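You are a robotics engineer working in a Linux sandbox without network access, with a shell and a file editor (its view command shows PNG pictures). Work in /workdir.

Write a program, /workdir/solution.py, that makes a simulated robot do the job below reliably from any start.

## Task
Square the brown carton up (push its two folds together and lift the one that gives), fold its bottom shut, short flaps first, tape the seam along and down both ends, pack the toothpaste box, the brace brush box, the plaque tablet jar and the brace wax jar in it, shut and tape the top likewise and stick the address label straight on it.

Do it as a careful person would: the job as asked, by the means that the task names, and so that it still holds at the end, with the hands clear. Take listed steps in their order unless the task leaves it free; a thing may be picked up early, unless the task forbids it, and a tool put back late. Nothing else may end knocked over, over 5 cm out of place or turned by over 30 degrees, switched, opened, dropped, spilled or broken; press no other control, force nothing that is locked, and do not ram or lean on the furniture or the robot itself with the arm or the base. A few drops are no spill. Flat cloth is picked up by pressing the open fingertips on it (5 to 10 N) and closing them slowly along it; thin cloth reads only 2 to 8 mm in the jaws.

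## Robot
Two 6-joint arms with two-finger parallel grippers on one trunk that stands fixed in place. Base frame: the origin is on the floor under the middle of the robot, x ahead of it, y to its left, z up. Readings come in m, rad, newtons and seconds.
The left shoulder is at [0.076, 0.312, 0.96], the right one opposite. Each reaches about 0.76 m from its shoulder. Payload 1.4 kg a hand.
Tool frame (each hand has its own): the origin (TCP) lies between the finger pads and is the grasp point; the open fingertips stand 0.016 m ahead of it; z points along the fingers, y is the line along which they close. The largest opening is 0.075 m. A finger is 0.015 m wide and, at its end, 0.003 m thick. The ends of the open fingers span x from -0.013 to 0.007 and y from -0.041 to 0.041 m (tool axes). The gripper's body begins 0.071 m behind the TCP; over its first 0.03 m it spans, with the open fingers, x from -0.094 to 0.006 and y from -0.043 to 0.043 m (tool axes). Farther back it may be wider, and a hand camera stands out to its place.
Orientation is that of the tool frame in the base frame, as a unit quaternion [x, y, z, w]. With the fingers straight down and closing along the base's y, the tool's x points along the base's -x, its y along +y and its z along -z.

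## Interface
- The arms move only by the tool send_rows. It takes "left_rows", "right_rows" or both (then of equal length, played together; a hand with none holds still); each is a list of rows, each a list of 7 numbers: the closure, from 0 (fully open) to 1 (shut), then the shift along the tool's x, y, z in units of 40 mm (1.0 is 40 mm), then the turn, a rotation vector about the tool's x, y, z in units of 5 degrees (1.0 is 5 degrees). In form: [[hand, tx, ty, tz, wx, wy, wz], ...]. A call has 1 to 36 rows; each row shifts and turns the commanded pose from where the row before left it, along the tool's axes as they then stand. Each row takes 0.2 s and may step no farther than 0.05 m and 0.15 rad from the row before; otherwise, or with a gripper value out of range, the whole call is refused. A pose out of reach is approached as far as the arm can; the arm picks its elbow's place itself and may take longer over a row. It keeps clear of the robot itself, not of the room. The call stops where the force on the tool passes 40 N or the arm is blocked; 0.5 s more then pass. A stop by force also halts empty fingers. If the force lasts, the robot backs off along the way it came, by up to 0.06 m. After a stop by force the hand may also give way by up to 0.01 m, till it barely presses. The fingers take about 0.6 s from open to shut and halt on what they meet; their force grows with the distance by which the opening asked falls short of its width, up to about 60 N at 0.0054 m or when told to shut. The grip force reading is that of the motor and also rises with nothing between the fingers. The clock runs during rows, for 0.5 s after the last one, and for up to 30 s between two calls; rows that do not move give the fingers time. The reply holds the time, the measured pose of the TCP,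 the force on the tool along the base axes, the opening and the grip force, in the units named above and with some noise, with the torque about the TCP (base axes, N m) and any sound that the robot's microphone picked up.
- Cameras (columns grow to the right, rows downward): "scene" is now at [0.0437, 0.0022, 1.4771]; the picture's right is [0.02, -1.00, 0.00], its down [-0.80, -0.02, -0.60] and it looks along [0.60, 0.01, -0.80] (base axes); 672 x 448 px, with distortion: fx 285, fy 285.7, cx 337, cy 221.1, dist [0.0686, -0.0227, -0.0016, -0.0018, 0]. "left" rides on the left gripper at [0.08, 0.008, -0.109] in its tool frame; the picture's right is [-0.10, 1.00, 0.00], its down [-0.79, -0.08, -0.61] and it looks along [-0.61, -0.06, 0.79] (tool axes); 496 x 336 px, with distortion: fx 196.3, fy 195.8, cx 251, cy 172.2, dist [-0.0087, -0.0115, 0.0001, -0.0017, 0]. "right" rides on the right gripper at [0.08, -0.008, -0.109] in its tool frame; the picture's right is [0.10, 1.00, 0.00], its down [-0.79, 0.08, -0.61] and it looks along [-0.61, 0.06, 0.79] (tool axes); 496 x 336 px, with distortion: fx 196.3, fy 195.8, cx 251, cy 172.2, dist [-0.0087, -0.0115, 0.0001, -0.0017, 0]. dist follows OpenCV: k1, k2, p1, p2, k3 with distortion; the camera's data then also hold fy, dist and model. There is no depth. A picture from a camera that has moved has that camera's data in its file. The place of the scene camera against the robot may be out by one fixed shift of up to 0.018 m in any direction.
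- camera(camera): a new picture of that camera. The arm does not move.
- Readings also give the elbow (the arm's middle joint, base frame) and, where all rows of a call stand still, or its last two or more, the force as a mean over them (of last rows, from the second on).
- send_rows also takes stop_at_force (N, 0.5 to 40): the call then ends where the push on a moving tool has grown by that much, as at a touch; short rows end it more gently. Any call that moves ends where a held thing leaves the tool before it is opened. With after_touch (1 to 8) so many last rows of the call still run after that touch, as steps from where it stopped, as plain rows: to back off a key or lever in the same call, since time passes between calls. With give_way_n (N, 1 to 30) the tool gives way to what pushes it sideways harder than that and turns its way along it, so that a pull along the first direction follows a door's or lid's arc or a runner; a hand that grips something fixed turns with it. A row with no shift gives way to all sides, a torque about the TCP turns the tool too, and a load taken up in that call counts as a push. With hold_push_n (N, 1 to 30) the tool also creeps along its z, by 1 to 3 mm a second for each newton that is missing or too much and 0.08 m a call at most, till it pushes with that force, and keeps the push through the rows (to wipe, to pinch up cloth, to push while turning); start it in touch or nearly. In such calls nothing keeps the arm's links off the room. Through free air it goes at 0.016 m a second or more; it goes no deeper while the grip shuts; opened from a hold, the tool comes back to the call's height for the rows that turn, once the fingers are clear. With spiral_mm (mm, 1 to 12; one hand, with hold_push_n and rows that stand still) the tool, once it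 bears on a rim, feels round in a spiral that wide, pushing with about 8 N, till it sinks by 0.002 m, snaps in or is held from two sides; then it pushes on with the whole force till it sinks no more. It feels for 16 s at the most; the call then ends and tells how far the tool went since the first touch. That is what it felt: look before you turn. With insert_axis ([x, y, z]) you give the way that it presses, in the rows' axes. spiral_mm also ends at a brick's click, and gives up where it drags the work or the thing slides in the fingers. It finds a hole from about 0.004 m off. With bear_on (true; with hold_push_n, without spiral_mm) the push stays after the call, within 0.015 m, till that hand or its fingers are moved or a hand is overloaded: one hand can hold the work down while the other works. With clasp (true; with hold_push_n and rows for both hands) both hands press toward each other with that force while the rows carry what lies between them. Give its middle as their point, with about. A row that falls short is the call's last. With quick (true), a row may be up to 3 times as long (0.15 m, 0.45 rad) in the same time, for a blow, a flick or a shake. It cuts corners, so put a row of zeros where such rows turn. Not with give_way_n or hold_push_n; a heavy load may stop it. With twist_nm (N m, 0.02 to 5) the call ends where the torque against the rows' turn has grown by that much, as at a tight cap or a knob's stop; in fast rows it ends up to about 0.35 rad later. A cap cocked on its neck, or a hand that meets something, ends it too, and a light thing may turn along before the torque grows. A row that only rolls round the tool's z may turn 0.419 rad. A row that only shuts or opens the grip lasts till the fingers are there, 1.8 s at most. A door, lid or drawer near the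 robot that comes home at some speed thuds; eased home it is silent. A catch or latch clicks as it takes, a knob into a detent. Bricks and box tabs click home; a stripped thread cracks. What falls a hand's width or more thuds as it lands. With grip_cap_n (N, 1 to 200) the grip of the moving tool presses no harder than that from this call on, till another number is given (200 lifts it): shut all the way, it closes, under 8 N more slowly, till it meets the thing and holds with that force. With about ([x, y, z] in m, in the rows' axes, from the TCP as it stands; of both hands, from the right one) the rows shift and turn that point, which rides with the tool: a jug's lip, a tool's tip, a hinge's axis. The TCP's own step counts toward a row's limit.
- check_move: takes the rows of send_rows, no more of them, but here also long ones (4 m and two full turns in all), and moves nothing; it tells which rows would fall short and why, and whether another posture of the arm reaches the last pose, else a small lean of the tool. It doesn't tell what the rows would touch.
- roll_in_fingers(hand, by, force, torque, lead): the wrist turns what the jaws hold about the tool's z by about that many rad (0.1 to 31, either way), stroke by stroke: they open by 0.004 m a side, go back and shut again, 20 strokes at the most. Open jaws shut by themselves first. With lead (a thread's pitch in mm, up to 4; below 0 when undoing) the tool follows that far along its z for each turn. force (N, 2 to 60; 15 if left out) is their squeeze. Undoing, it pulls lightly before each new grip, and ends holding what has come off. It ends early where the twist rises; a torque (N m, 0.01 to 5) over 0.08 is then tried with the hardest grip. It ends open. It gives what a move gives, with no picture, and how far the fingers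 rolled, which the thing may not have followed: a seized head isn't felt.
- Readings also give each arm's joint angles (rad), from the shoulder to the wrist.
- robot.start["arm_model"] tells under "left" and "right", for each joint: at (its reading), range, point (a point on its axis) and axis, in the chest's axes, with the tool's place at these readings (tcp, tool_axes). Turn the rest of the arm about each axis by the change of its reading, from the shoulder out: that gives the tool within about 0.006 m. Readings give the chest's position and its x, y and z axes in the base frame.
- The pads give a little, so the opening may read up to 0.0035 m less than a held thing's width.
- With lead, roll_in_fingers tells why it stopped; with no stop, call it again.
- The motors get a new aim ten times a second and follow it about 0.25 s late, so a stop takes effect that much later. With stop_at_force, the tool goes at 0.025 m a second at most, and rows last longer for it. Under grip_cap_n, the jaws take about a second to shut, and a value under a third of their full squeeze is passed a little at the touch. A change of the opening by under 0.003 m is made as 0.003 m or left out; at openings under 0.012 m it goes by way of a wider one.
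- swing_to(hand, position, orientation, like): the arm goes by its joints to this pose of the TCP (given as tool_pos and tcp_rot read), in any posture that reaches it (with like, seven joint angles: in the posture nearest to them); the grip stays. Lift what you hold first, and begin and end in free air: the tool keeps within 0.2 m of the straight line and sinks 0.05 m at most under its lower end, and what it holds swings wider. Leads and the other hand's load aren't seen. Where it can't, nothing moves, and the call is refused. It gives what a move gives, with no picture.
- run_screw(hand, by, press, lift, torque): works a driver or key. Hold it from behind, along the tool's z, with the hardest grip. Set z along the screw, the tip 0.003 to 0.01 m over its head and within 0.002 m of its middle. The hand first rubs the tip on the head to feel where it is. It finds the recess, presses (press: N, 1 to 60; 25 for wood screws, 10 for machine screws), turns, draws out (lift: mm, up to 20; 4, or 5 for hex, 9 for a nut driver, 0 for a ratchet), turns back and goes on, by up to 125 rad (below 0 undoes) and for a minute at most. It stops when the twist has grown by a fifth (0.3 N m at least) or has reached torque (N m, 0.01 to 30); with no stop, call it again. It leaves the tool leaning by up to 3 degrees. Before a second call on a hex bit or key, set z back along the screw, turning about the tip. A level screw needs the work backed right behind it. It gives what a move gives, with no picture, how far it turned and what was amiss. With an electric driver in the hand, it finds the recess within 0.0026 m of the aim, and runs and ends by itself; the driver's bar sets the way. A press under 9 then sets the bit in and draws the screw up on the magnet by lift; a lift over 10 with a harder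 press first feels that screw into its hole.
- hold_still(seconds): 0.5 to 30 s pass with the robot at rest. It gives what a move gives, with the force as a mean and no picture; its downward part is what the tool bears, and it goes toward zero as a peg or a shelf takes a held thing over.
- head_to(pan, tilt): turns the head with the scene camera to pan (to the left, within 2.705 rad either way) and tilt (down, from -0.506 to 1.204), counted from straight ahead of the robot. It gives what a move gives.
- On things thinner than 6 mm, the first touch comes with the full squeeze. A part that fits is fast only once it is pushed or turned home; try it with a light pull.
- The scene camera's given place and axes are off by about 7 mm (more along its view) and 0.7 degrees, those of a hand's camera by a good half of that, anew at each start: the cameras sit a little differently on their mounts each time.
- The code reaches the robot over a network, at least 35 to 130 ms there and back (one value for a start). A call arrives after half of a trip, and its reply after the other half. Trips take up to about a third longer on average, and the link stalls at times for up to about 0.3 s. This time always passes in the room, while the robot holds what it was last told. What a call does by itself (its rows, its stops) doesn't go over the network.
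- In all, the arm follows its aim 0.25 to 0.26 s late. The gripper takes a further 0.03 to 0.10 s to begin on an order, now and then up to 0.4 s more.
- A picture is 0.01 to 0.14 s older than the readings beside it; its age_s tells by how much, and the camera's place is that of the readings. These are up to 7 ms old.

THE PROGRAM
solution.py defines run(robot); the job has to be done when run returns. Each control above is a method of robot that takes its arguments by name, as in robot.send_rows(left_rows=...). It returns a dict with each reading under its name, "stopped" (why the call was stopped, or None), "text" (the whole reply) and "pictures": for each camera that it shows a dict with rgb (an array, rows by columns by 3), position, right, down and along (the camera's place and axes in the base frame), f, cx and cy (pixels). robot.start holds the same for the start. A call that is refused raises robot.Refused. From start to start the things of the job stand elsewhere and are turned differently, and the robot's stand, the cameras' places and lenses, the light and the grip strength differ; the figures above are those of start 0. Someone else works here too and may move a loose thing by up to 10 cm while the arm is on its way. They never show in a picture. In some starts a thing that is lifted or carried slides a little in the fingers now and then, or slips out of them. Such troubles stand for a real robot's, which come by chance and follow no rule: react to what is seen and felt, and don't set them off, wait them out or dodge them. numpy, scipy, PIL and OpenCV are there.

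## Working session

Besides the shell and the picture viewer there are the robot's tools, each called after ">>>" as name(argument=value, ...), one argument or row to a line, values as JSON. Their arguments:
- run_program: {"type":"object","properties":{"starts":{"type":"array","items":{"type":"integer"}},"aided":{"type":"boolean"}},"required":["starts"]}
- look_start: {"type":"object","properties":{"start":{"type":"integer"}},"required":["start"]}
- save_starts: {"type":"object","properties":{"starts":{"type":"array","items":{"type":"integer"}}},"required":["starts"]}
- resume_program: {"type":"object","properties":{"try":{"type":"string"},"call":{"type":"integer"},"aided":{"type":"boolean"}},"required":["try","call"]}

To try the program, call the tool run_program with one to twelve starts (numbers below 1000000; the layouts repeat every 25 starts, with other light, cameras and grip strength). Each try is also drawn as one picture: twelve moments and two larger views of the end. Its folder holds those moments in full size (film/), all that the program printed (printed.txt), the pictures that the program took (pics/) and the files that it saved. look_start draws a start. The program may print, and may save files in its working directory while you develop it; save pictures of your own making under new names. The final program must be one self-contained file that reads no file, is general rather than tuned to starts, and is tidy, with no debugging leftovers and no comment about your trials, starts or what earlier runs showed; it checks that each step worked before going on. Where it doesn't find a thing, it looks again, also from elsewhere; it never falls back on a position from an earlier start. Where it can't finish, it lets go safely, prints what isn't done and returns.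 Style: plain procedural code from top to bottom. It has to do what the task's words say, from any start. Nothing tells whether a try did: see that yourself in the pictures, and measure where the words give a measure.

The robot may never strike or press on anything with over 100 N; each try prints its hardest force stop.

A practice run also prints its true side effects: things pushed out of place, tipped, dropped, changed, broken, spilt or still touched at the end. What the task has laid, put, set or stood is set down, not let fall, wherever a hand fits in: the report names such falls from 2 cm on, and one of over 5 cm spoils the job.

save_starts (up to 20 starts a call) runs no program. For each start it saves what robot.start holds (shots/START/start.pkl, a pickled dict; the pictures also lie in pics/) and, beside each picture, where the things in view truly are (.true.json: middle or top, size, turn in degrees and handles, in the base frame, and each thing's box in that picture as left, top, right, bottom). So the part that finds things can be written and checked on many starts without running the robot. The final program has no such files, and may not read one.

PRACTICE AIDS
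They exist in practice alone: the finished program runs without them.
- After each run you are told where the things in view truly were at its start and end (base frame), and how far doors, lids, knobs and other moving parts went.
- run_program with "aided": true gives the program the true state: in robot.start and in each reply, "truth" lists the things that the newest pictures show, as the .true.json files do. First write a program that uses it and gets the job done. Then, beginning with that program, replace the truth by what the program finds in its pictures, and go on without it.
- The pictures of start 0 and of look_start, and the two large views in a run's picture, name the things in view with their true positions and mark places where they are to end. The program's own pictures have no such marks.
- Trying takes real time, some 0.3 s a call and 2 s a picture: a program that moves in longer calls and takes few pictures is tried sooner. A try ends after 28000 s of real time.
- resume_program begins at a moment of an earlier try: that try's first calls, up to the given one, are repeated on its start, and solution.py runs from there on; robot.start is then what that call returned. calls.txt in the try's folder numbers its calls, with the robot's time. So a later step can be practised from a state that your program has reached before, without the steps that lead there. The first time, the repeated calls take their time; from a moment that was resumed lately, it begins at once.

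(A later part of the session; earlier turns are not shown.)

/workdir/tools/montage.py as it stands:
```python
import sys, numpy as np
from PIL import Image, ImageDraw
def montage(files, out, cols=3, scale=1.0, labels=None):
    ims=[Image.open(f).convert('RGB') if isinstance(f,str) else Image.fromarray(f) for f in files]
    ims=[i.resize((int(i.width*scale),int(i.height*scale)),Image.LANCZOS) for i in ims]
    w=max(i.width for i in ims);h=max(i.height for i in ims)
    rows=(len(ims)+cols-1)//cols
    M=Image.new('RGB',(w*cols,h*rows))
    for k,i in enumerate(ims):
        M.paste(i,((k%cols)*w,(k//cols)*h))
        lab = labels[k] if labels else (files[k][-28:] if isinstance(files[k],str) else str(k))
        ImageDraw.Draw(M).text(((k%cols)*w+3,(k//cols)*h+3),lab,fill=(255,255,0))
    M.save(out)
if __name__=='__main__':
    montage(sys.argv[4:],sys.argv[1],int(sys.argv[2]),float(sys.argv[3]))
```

View /workdir/tmp/m.png

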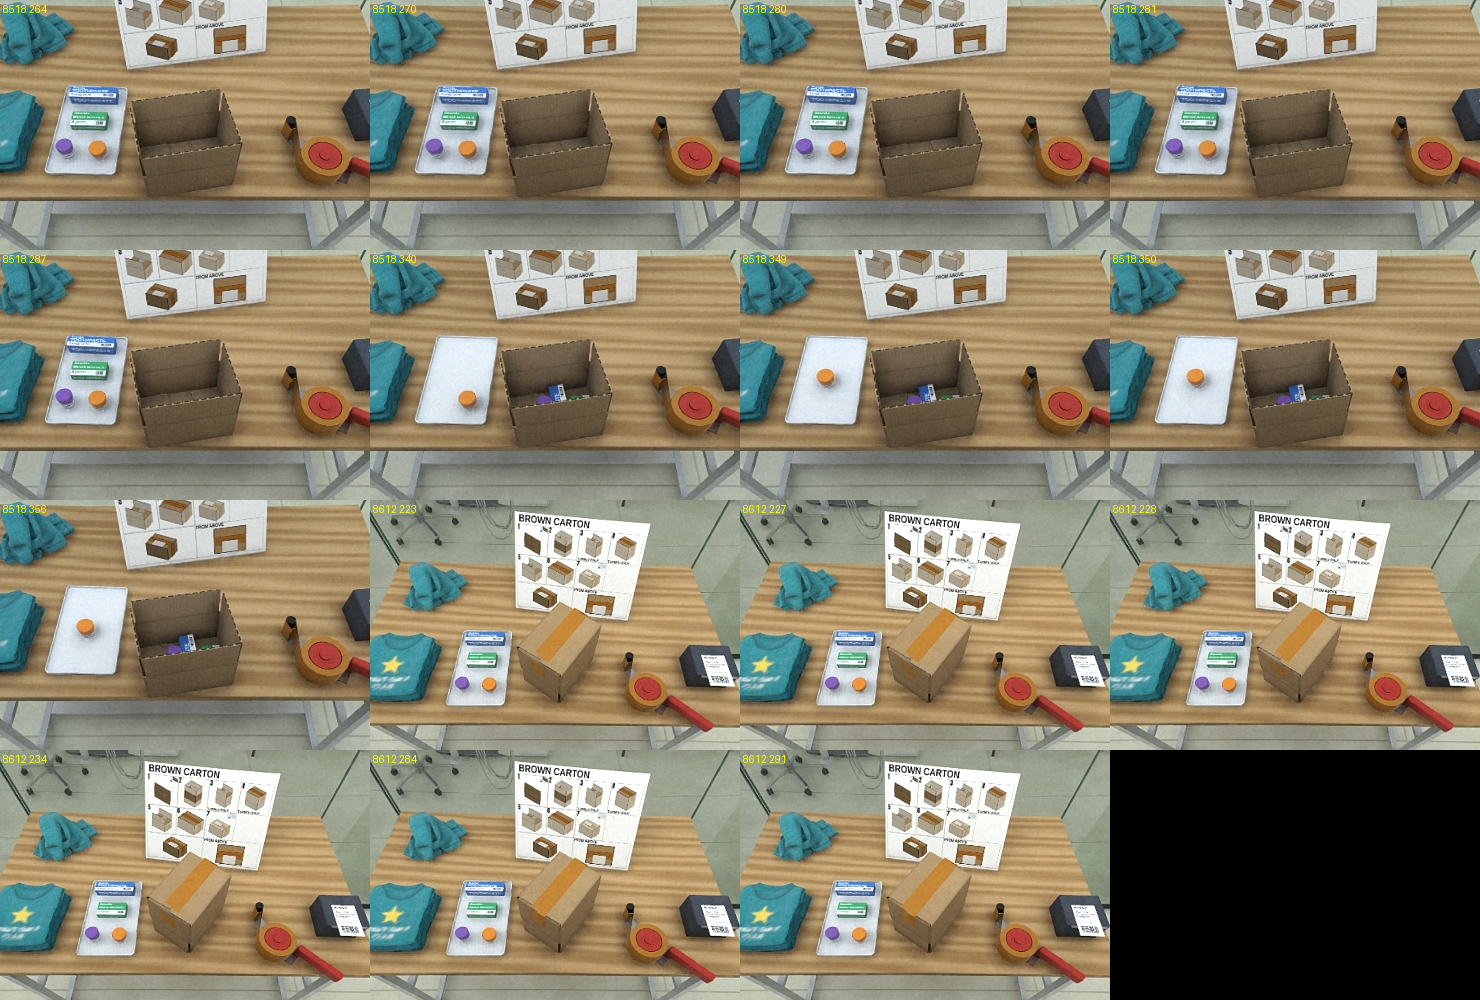

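```bash
cd /workdir && for s in 8518 8612; do echo == $s; cat runs/149_start$s/printed.txt; done; echo; sed -n 262,296p runs/149_start8518/calls.txt | cut -c1-160; echo ...; sed -n 340,372p runs/149_start8518/calls.txt | cut -c1-160; echo; sed -n 215,292p runs/149_start8612/calls.txt | cut -c1-160
```

```text
== 8518
The carton is packed, taped and labelled.
== 8612
The carton is packed, taped and labelled.

262 620.7 s send_rows
263 625.0 s send_rows
264 625.2 s camera
265 629.1 s send_rows
266 629.2 s camera
267 632.6 s send_rows
268 632.7 s camera
269 636.2 s send_rows
270 636.5 s camera
271 641.3 s send_rows
272 641.4 s camera
273 643.0 s send_rows
274 644.9 s send_rows
275 649.1 s send_rows
276 650.3 s send_rows
277 653.4 s send_rows
278 655.2 s send_rows
279 659.7 s send_rows
280 659.8 s camera
281 660.6 s camera
282 664.5 s send_rows
283 664.6 s camera
284 668.0 s send_rows
285 668.1 s camera
286 671.6 s send_rows
287 671.9 s camera
288 676.9 s send_rows
289 677.0 s camera
290 678.5 s send_rows
291 680.3 s send_rows
292 681.1 s send_rows
293 685.4 s send_rows
294 687.9 s send_rows
295 691.1 s send_rows
296 696.3 s send_rows
...
340 796.1 s camera
341 799.2 s send_rows
342 799.3 s camera
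343 800.8 s send_rows
344 802.6 s send_rows
345 809.2 s send_rows
346 810.9 s send_rows
347 812.7 s send_rows
348 816.1 s send_rows
349 816.3 s camera
350 817.1 s camera
351 821.0 s send_rows
352 821.1 s camera
353 824.5 s send_rows
354 824.7 s camera
355 828.1 s send_rows
356 828.5 s camera
357 831.8 s send_rows
358 831.9 s camera
359 833.3 s send_rows
360 835.2 s send_rows
361 839.7 s send_rows
362 841.0 s send_rows
363 843.8 s send_rows
364 847.1 s send_rows
365 847.2 s camera
366 852.2 s send_rows
367 853.8 s send_rows
368 857.1 s send_rows
369 860.8 s send_rows
370 860.9 s camera
371 865.0 s send_rows
372 865.1 s camera

215 513.4 s send_rows
216 513.5 s camera
217 519.4 s send_rows
218 521.1 s send_rows
219 523.3 s send_rows
220 525.6 s send_rows
221 526.8 s send_rows
222 530.9 s send_rows
223 531.0 s camera
224 534.7 s send_rows
225 534.8 s camera
226 538.0 s send_rows
227 538.2 s camera
228 539.9 s camera
229 543.7 s send_rows
230 543.8 s camera
231 547.1 s send_rows
232 547.2 s camera
233 550.7 s send_rows
234 551.0 s camera
235 556.0 s send_rows
236 556.1 s camera
237 556.9 s send_rows
238 559.0 s send_rows
239 560.6 s send_rows
240 562.3 s send_rows
241 564.0 s send_rows
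242 564.1 s camera
243 570.0 s send_rows
244 570.1 s camera
245 572.1 s send_rows
246 576.0 s send_rows
247 576.1 s camera
248 576.3 s camera
249 577.8 s send_rows
250 584.0 s send_rows
251 584.2 s camera
252 592.1 s send_rows
253 593.0 s send_rows
254 596.0 s send_rows
255 603.1 s send_rows
256 603.2 s camera
257 609.5 s send_rows
258 613.0 s send_rows
259 617.6 s send_rows
260 620.0 s send_rows
261 620.1 s camera
262 628.2 s send_rows
263 630.4 s send_rows
264 632.4 s send_rows
265 638.5 s send_rows
266 638.6 s camera
267 641.4 s send_rows
268 647.4 s send_rows
269 647.5 s camera
270 654.8 s send_rows
271 657.8 s send_rows
272 660.3 s send_rows
273 662.7 s send_rows
274 668.5 s send_rows
275 672.4 s send_rows
276 678.1 s send_rows
277 678.2 s camera
278 684.2 s send_rows
279 685.8 s send_rows
280 688.1 s send_rows
281 690.3 s send_rows
282 691.6 s send_rows
283 695.6 s send_rows
284 695.7 s camera
285 699.4 s send_rows
286 699.5 s camera
287 702.8 s send_rows
288 707.7 s send_rows
289 707.8 s camera
290 712.7 s send_rows
291 713.0 s camera
292 718.3 s send_rows
```

```bash
cd /workdir && cmp solution.py tmp/clean7.py && echo same && cat > tmp/z8612.py <<'E'
import sys,glob,cv2
sys.path[:0]=['/workdir/tools']
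from montage import montage
ims=[];L=[]
for s,want in (('8612',(223,225,284,286)),('8518',(270,272,280,289,340,342,349,358))):
    d=f'/workdir/runs/149_start{s}'
    calls=[int(l.split()[0]) for l in open(d+'/calls.txt') if 'camera' in l]
    fs=sorted(glob.glob(d+'/pics/*.png'))[3:]
    for n,f in zip(calls,fs):
        if n in want:
            im=cv2.imread(f)[...,::-1]
            if 'scene' in f:
                im=im[140:264,250:433] if s=='8612' else im[120:244,160:343]
            ims.append(cv2.resize(im,(440,298),interpolation=cv2.INTER_CUBIC)); L.append(f'{s} {n} '+f.split('/')[-1])
montage(ims,'/workdir/tmp/m.png',4,1.0,L)
E
python3 tmp/z8612.py; ls -t tmp/*.py | head -8; grep -n "^def " solution.py | sed -n 1,200p | tr '\n' ' ' | cut -c1-6000
```

```text
same
tmp/z8612.py
tmp/verify.py
tmp/clean7.py
tmp/pk.py
tmp/around.py
tmp/inside2.py
tmp/seq.py
tmp/clean6.py
28:def require(condition, what): 35:def V(*values): 43:def size(v): 47:def unit(v): 51:def sin(degrees): 55:def cos(degrees): 59:def heading(v): 63:def wrap(degrees, period=360): 67:def rot(axis, degrees): 72:def rz(degrees): 76:def turned(vector): 80:def turn_of(R): 84:def lean(azimuth, tilt, roll=0): 89:def on_table(p, height=0.0): 93:def between(a, b, share, pivot): 107:def joints(side, p, R): 124:def links(side, q): 139:def bent(side, p, R, change): 153:def true_pose(side, p, R, x=None): 159:def motor_pose(side, p, R): 164:def room(side, p, R): 174:def reachable(side, p, R): 186:def loaded(side, p, R, *loads): 193:def at(side, point, R, force=None, gap=None): 206:def read_pose(side): 210:def pose(side): 214:def aim(side): 218:def tips(side): 223:def opening(side): 227:def short_steps(paths): 239:def play(paths, excuses=3, **options): 278:def travel(ways, leg, wait, options): 296:def go(left=None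, right=None, step=0.04, turn=7.0, wait=0, **options): 305:def swing(left=None, right=None, wait=0, **options): 315:def grip(side, gap, cap=200, wait=3, thing=None): 324:def rest(*sides, height=0.985): 340:def camera_pose(name, picture, x): 351:def develop(name, picture): 359:def look(name): 363:def pixels(view, points, camera=None): 369:def hidden(eye, points, quads): 379:def outline(view, shape, z, spacing): 406:def edge_strength(view, uv, normal, reach, brown): 425:def fit(view, shape, mean, covariance, brown=True): 464:def follow(doubt): 470:def sight(view, shape, brown=True): 486:def believe(result): 490:def begin(robot): 511:def panels(skew, upper, lower): 527:def changed(box, t): 533:def carton_quads(box): 543:def carton(c, yaw, skew, upper=(0, 0, 0, 0), lower=0, lying=False): 547:def shape_of(box): 558:def within(box, v, u, height): 563:def relative(box, point): 567:def outside(points, box, half=(0.0735, 0.1035)): 574:def sample(view, points): 581:def faces(box): 588:def unevenness(view, points): 597:def likely_places(view, box, reach, turn): 608:def expect(box, place=0.012, yaw=4.0, skew=2.0, flaps=3.0): 614:def accept(result): 619:def find_carton(*guesses, reach=0.12, turn=20, **doubts): 636:def glance(side, view=None): 645:def facing(target, R, distance): 650:def correct(measure, measured, doubt): 657:def calibrate_mount(side, views): 677:def calibrate(): 713:def coloured(view, colour, points=None): 719:def colour_map(view, colour, height, middle, half): 726:def morphed(mask, operation, width): 730:def patch(view, colour, height, sides, near, reach, join=0.005, yaw=0): 747:def wheel(pitch): 753:def gun_marks(side, pitch): 772:def by_handle(view, gun): 778:def see_gun(view, near, reach): 793:def survey(): 804:def plan(): 821:def hub(gun): 826:def lying(gun, lift=0.0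): 831:def holding(roller, G, force=(0, 0, 0), carried=1.0, grasp=None): 838:def held_gun(): 843:def find_gun(): 855:def grip_gun(way, cap=200): 875:def take_gun(way): 881:def aloft(place): 887:def lift_gun(): 891:def lay_gun(place, low=False): 901:def leeway(gun): 913:def move_gun(way, place): 930:def parking_place(): 945:def clearance(p, R): 952:def lane(): 957:def easiest(poses, pointing, leans=()): 967:def back_off(): 974:def tow_gun(): 992:def topple_gun(): 1017:def draw_gun(): 1043:def turn_gun_over(): 1067:def under_label(gun): 1072:def next_move(gun): 1096:def park_gun(): 1125:def put_gun_back(): 1134:def slide(points, goals, turns, force): 1151:def drag(box, c, yaw, spots, turns, force): 1160:def make_room(): 1183:def square_up(): 1242:def pinching(slant, pitch): 1247:def stand_up(): 1275:def variant(**changes): 1279:def best_angle(views, box, flap): 1289:def recheck(guess, *doubtful, reach=0.05, **doubts): 1311:def crease(box, flap): 1318:def leading(R, out, angle, gap): 1324:def on_flap(side, flap, R, angle, reach, push=0.0, clear=0.0, inward=0.0, lift=0.0, gap=0.0, lead=0.0): 1337:def felt(side, flap, near): 1345:def toward(flap, tilt, roll=0): 1350:def break_crease(side, flap, R, gap, push, brace): 1367:def break_short_creases(): 1392:def fold_short_flaps(): 1410:def turn_carton(): 1438:def along_seam(tilt): 1443:def over_far_flap(outward): 1448:def fold_near_flap(): 1471:def fold_far_flap(): 1503:def on_top(v, u, height=0.0): 1508:def rolling(u, height, pitch, along=0.0, down=0.0, v=0.0): 1515:def aside(): 1520:def straddle(height, down=0.0, back=0.0): 1525:def steady(height, down=0.0, v=0.05): 1530:def rips(): 1535:def seat_gun(): 1563:def shut_long_flaps(): 1575:def tape_first_end(push): 1594:def tape_seam(push): 1605:def tape_second_end(push): 1620:def cut_tape():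 1634:def tail(side, R): 1649:def check_tape(): 1656:def tape(): 1683:def bring_round(c, yaw): 1695:def tumble(): 1722:def article(name, colour, sides, off_middle, dip, place, hand): 1736:def postures(item): 1745:def match_item(view, item, middle, sides, foot, top, yaw): 1763:def see_item(view, item, near, reach): 1777:def eased(side, point, R, axis=None): 1787:def approach(item, lying, before=None): 1799:def locate(item): 1816:def over_item(lying, lift, shift=0.0): 1822:def pick(item, lying): 1841:def look_at_load(item, lying): 1853:def overhang(view, item, lying): 1861:def put_in(item, lying): 1882:def packed(item): 1891:def pack(item): 1904:def see_label(view, height, near, reach, yaw=0, colour="white"): 1918:def pinch_at(point, yaw, pitch, gap=None, offset=np.zeros(3), twist=0): 1924:def take_label(): 1952:def seen_from(view, point, A): 1957:def stick_label(): 1994:def check_label(): 2005:def let_go(): 2032:def attempt(step, *states, flaps=()): 2046:def shut_and_tape(): 2054:def run(robot): 
```

View /workdir/tmp/m.png

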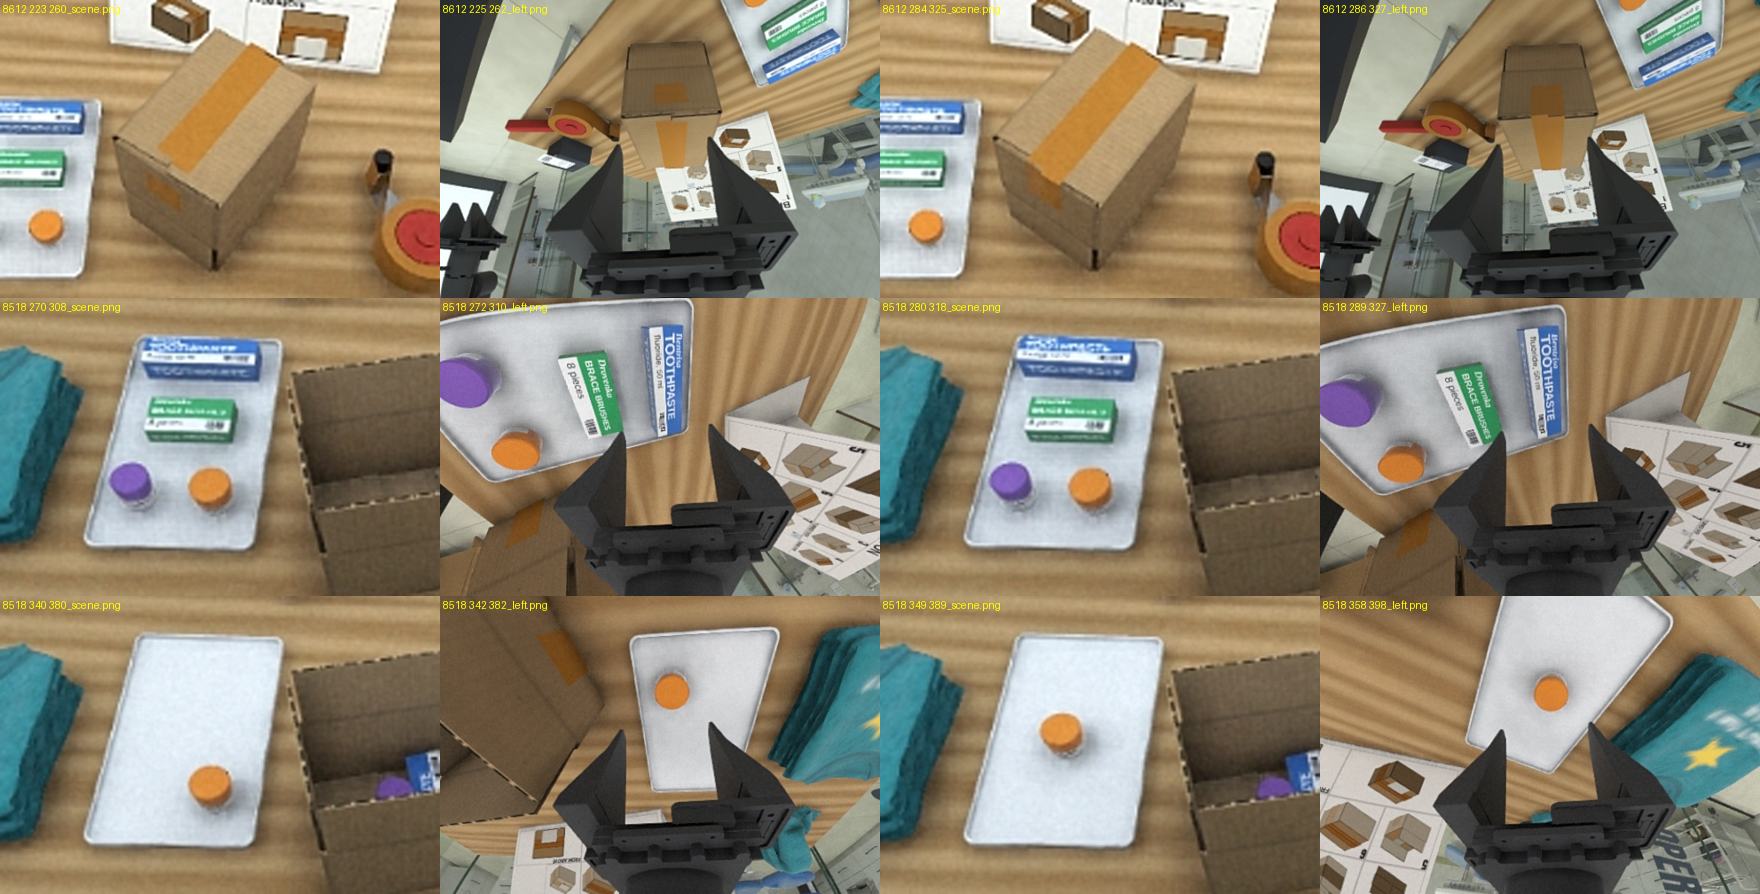

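```bash
cd /workdir && cat tmp/verify.py; sed -n 1634,1682p solution.py; for s in 9301 8612; do ls runs/149_start$s/pics | grep png | sed 's/.png//' | tr '\n' ' '; echo; done
```

```text
import sys,glob,cv2,json,numpy as np
sys.path[:0]=['/workdir/tools']
from montage import montage
ims=[];L=[]
for d in sorted(glob.glob('/workdir/runs/149_start*')):
    fs=sorted(glob.glob(d+'/pics/*.png'))
    ins=None
    for i,f in enumerate(fs):
        if 'left' in f:
            h=cv2.cvtColor(cv2.imread(f)[0:170,140:350],cv2.COLOR_BGR2HSV)
            c=lambda a,b:((h[...,0]>a)&(h[...,0]<b)&(h[...,1]>80)&(h[...,2]>40)).sum()
            if c(120,155)>100 and c(100,122)>60 and 'left' in fs[i-1] and 'scene' in fs[min(i+1,len(fs)-1)]: ins=f
    ims.append(cv2.resize(cv2.imread(ins)[0:170,140:350,::-1],(250,200))); L.append(d[-4:])
    f=[f for f in fs if 'scene' in f][-1]; P=json.load(open(f[:-3]+'json'))
    q=np.array([P['right'],P['down'],P['along']])@(np.array([0.455,0.0,0.8])-P['position']); F=P.get('f') or P['fx']
    u,v=int(F*q[0]/q[2]+P['cx']),int(F*q[1]/q[2]+P['cy']); r=int(F*0.22)
    ims.append(cv2.resize(cv2.imread(f)[v-r:v+r,u-r*5//4:u+r*5//4,::-1],(250,200),interpolation=cv2.INTER_CUBIC)); L.append('')
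    ims.append(cv2.resize(cv2.imread(fs[-1])[0:240,100:400,::-1],(250,200),interpolation=cv2.INTER_AREA)); L.append('')
montage(ims,'/workdir/tmp/m.png',6,1.0,L)
def tail(side, R):
    """Look from a hand at its end of the carton. Tells whether the middle is more orange than the bare card beside it."""
    def warmth(*across):
        colours = sample(view, np.array([on_top(v, end, -depth) for v in across for depth in np.linspace(0.012, 0.03, 7)]))
        return colours[:, 0] - colours[:, 2]

    end = -MIRROR[side] * (LENGTH / 2 + BOARD)
    swing(**{side: facing(on_top(0, end, -0.02), R, 0.26)}, wait=1)
    view = look(side)
    rest(side)
    glance(side, view)
    view = develop(side, view.picture)
    return np.percentile(warmth(-0.008, 0, 0.008), 20) > np.median(warmth(-0.05, -0.04, 0.04, 0.05)) + 0.07


def check_tape():
    """Look at the seam from the head and at each end from a hand. Tells whether there is tape on all three."""
    find_carton(variant(upper=np.full(4, 90.0)), reach=0.04, flaps=1)
    seam = np.array([on_top(v, u) for v in (-0.008, 0.008) for u in np.linspace(-0.09, 0.09, 19)])
    return coloured(S.view, "orange", seam).mean() > 0.9 and tail("left", along_seam(25)) and tail("right", lean(80, 45, -30))


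def tape():
    """One strip up the right end, along the seam and down the left end, while the left hand holds the carton."""
    park_gun()
    turn_carton()
    take_gun("reversed")
    lift_gun()
    roller = S.pivot["right"]
    require(seat_gun() and size(S.pivot["right"] - roller) < 0.012, "the tape gun has slid in the fingers")
    shut_long_flaps()
    S.heard, S.taped = [], True
    require(any(tape_first_end(push) for push in (7, 8.5, 10)), "the tape does not stick")
    go(left=[straddle(0.004, 8), straddle(0.008), straddle(0.05)], step=0.008)
    go(left=[at("left", on_top(0.08, 0.1, 0.06), along_seam(45), gap=0), steady(0.05, v=0.12)])
    require(any(tape_seam(push) for push in (7, 8.5)), "the tape does not stick")
    go(left=[steady(0.03), steady(0.01)], step=0.015)
    go(left=[steady(0), steady(0, 19)], step=0.005)
    down = any(tape_second_end(push) for push in (7, 8.5))
    try:
        cut_tape()
        lay_gun(S.parking)
    except Trouble:
        let_go()
    require(check_tape() and down, "the tape does not hold")


# ---------------------------------------------------------------- turning the carton over

000_left 000_right 000_scene 003_scene 005_left 008_left 010_left 014_right 017_right 019_right 022_scene 023_scene 024_scene 026_right 040_scene 053_scene 055_left 078_scene 080_left 083_right 087_left 099_scene 101_left 103_right 127_scene 129_left 131_right 142_scene 144_left 146_right 150_left 160_scene 162_left 164_right 178_scene 180_left 182_right 197_scene 199_left 201_right 203_scene 205_right 217_scene 219_right 225_right 227_right 231_left 232_right 235_right 241_right 246_right 252_right 255_right 264_right 272_scene 274_left 277_right 279_scene 289_scene 299_scene 312_scene 314_left 323_scene 325_left 327_right 329_scene 331_left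 338_left 340_left 346_left 348_scene 350_left 357_left 359_left 365_left 367_scene 369_left 376_left 381_left 383_scene 385_left 392_left 397_left 399_scene 401_left 403_right 422_scene 424_left 426_right 434_scene 436_left 438_right 441_left 450_scene 452_left 454_right 467_scene 469_left 471_right 485_scene 487_left 489_right 491_scene 493_right 499_right 501_right 504_left 505_right 508_right 513_right 519_right 524_right 527_right 535_right 542_scene 544_left 547_right 549_scene 551_right 562_scene 564_right 566_right 573_left 576_left 592_left 
000_left 000_right 000_scene 003_scene 005_left 008_left 010_left 014_right 017_right 019_right 022_scene 023_scene 024_scene 025_scene 038_scene 040_left 064_scene 066_left 069_right 073_left 084_scene 086_left 089_right 114_scene 116_left 118_right 129_scene 131_left 133_right 137_left 147_scene 149_left 151_right 165_scene 167_left 169_right 185_scene 187_left 189_right 191_scene 193_right 205_scene 207_right 213_right 215_right 219_left 220_right 223_right 229_right 235_right 240_right 244_right 253_right 260_scene 262_left 264_scene 265_scene 267_left 269_right 271_scene 273_right 279_right 281_right 284_left 285_right 289_right 294_right 300_right 305_right 308_right 317_right 325_scene 327_left 330_right 332_scene 342_scene 354_scene 367_scene 369_left 378_scene 380_left 382_right 384_scene 386_left 393_left 395_left 400_left 402_scene 404_left 411_left 413_left 418_left 420_scene 422_left 429_left 434_left 436_scene 438_left 445_left 450_left 452_scene 454_left 456_right 475_scene 477_left 479_right 487_scene 489_left 491_right 494_left 503_scene 505_left 507_right 520_scene 522_left 524_right 537_scene 539_left 541_right 543_scene 545_right 551_right 553_right 556_left 557_right 560_right 565_right 571_right 576_right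 579_right 587_right 595_scene 597_left 600_right 602_scene 604_right 615_scene 617_right 619_right 626_left 629_left 645_left 
```

```bash
cd /workdir && cat > tmp/ends.py <<'E'
import sys,glob,cv2,os
sys.path[:0]=['/workdir/tools']
from montage import montage
ims=[];L=[]
for d in sorted(glob.glob('/workdir/runs/149_start*')):
    fs=sorted(glob.glob(d+'/pics/*.png'))
    n=[int(os.path.basename(f)[:3]) for f in fs]; k=[f.split('_')[-1][0] for f in fs]
    hits=[i for i in range(4,len(fs)-2) if ''.join(k[i-4:i+3])=='rrrrslr' and n[i+2]-n[i]==5]
    print(d[-4:],[n[i] for i in hits])
    b,t=hits[0],hits[-1]
    rd=lambda i:cv2.imread(fs[i])[...,::-1]
    for im,l in ((rd(b)[135:265,262:418],d[-4:]+' bottom'),(rd(b+1)[20:220,130:370],'bottom near'),(rd(b+2)[20:260,100:388],'bottom far'),(rd(t+2)[20:260,100:388],'top far')):
        ims.append(cv2.resize(im,(228,190),interpolation=cv2.INTER_CUBIC)); L.append(l)
montage(ims,'/workdir/tmp/m.png',8,1.0,L)
E
python3 tmp/ends.py
```

```text
8424 [274, 535]
8518 [260, 555]
8612 [325, 595]
8706 [273, 541]
8810 [287, 559]
8907 [287, 558]
9004 [273, 542]
9122 [260, 533]
9216 [275, 546]
9301 [272, 542]
9420 [273, 545]
9514 [275, 545]
```

View /workdir/tmp/m.png

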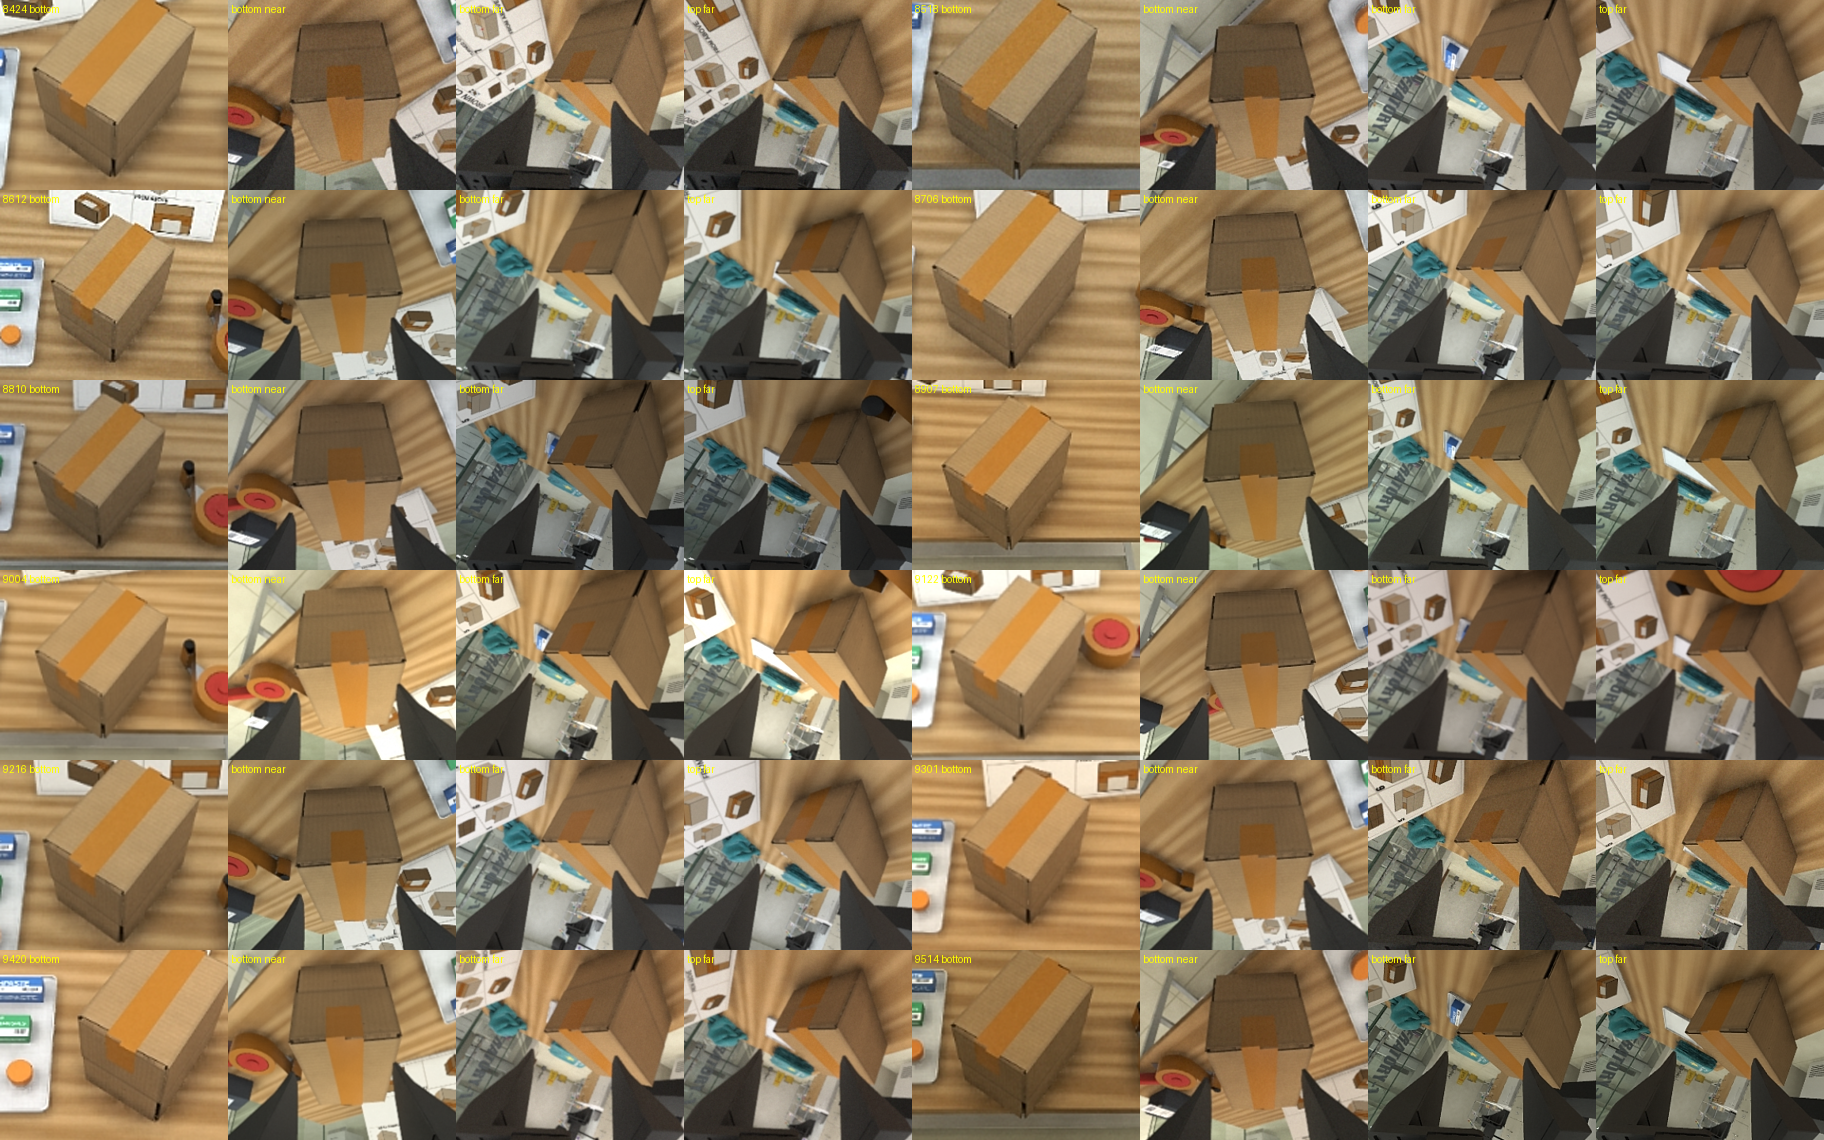

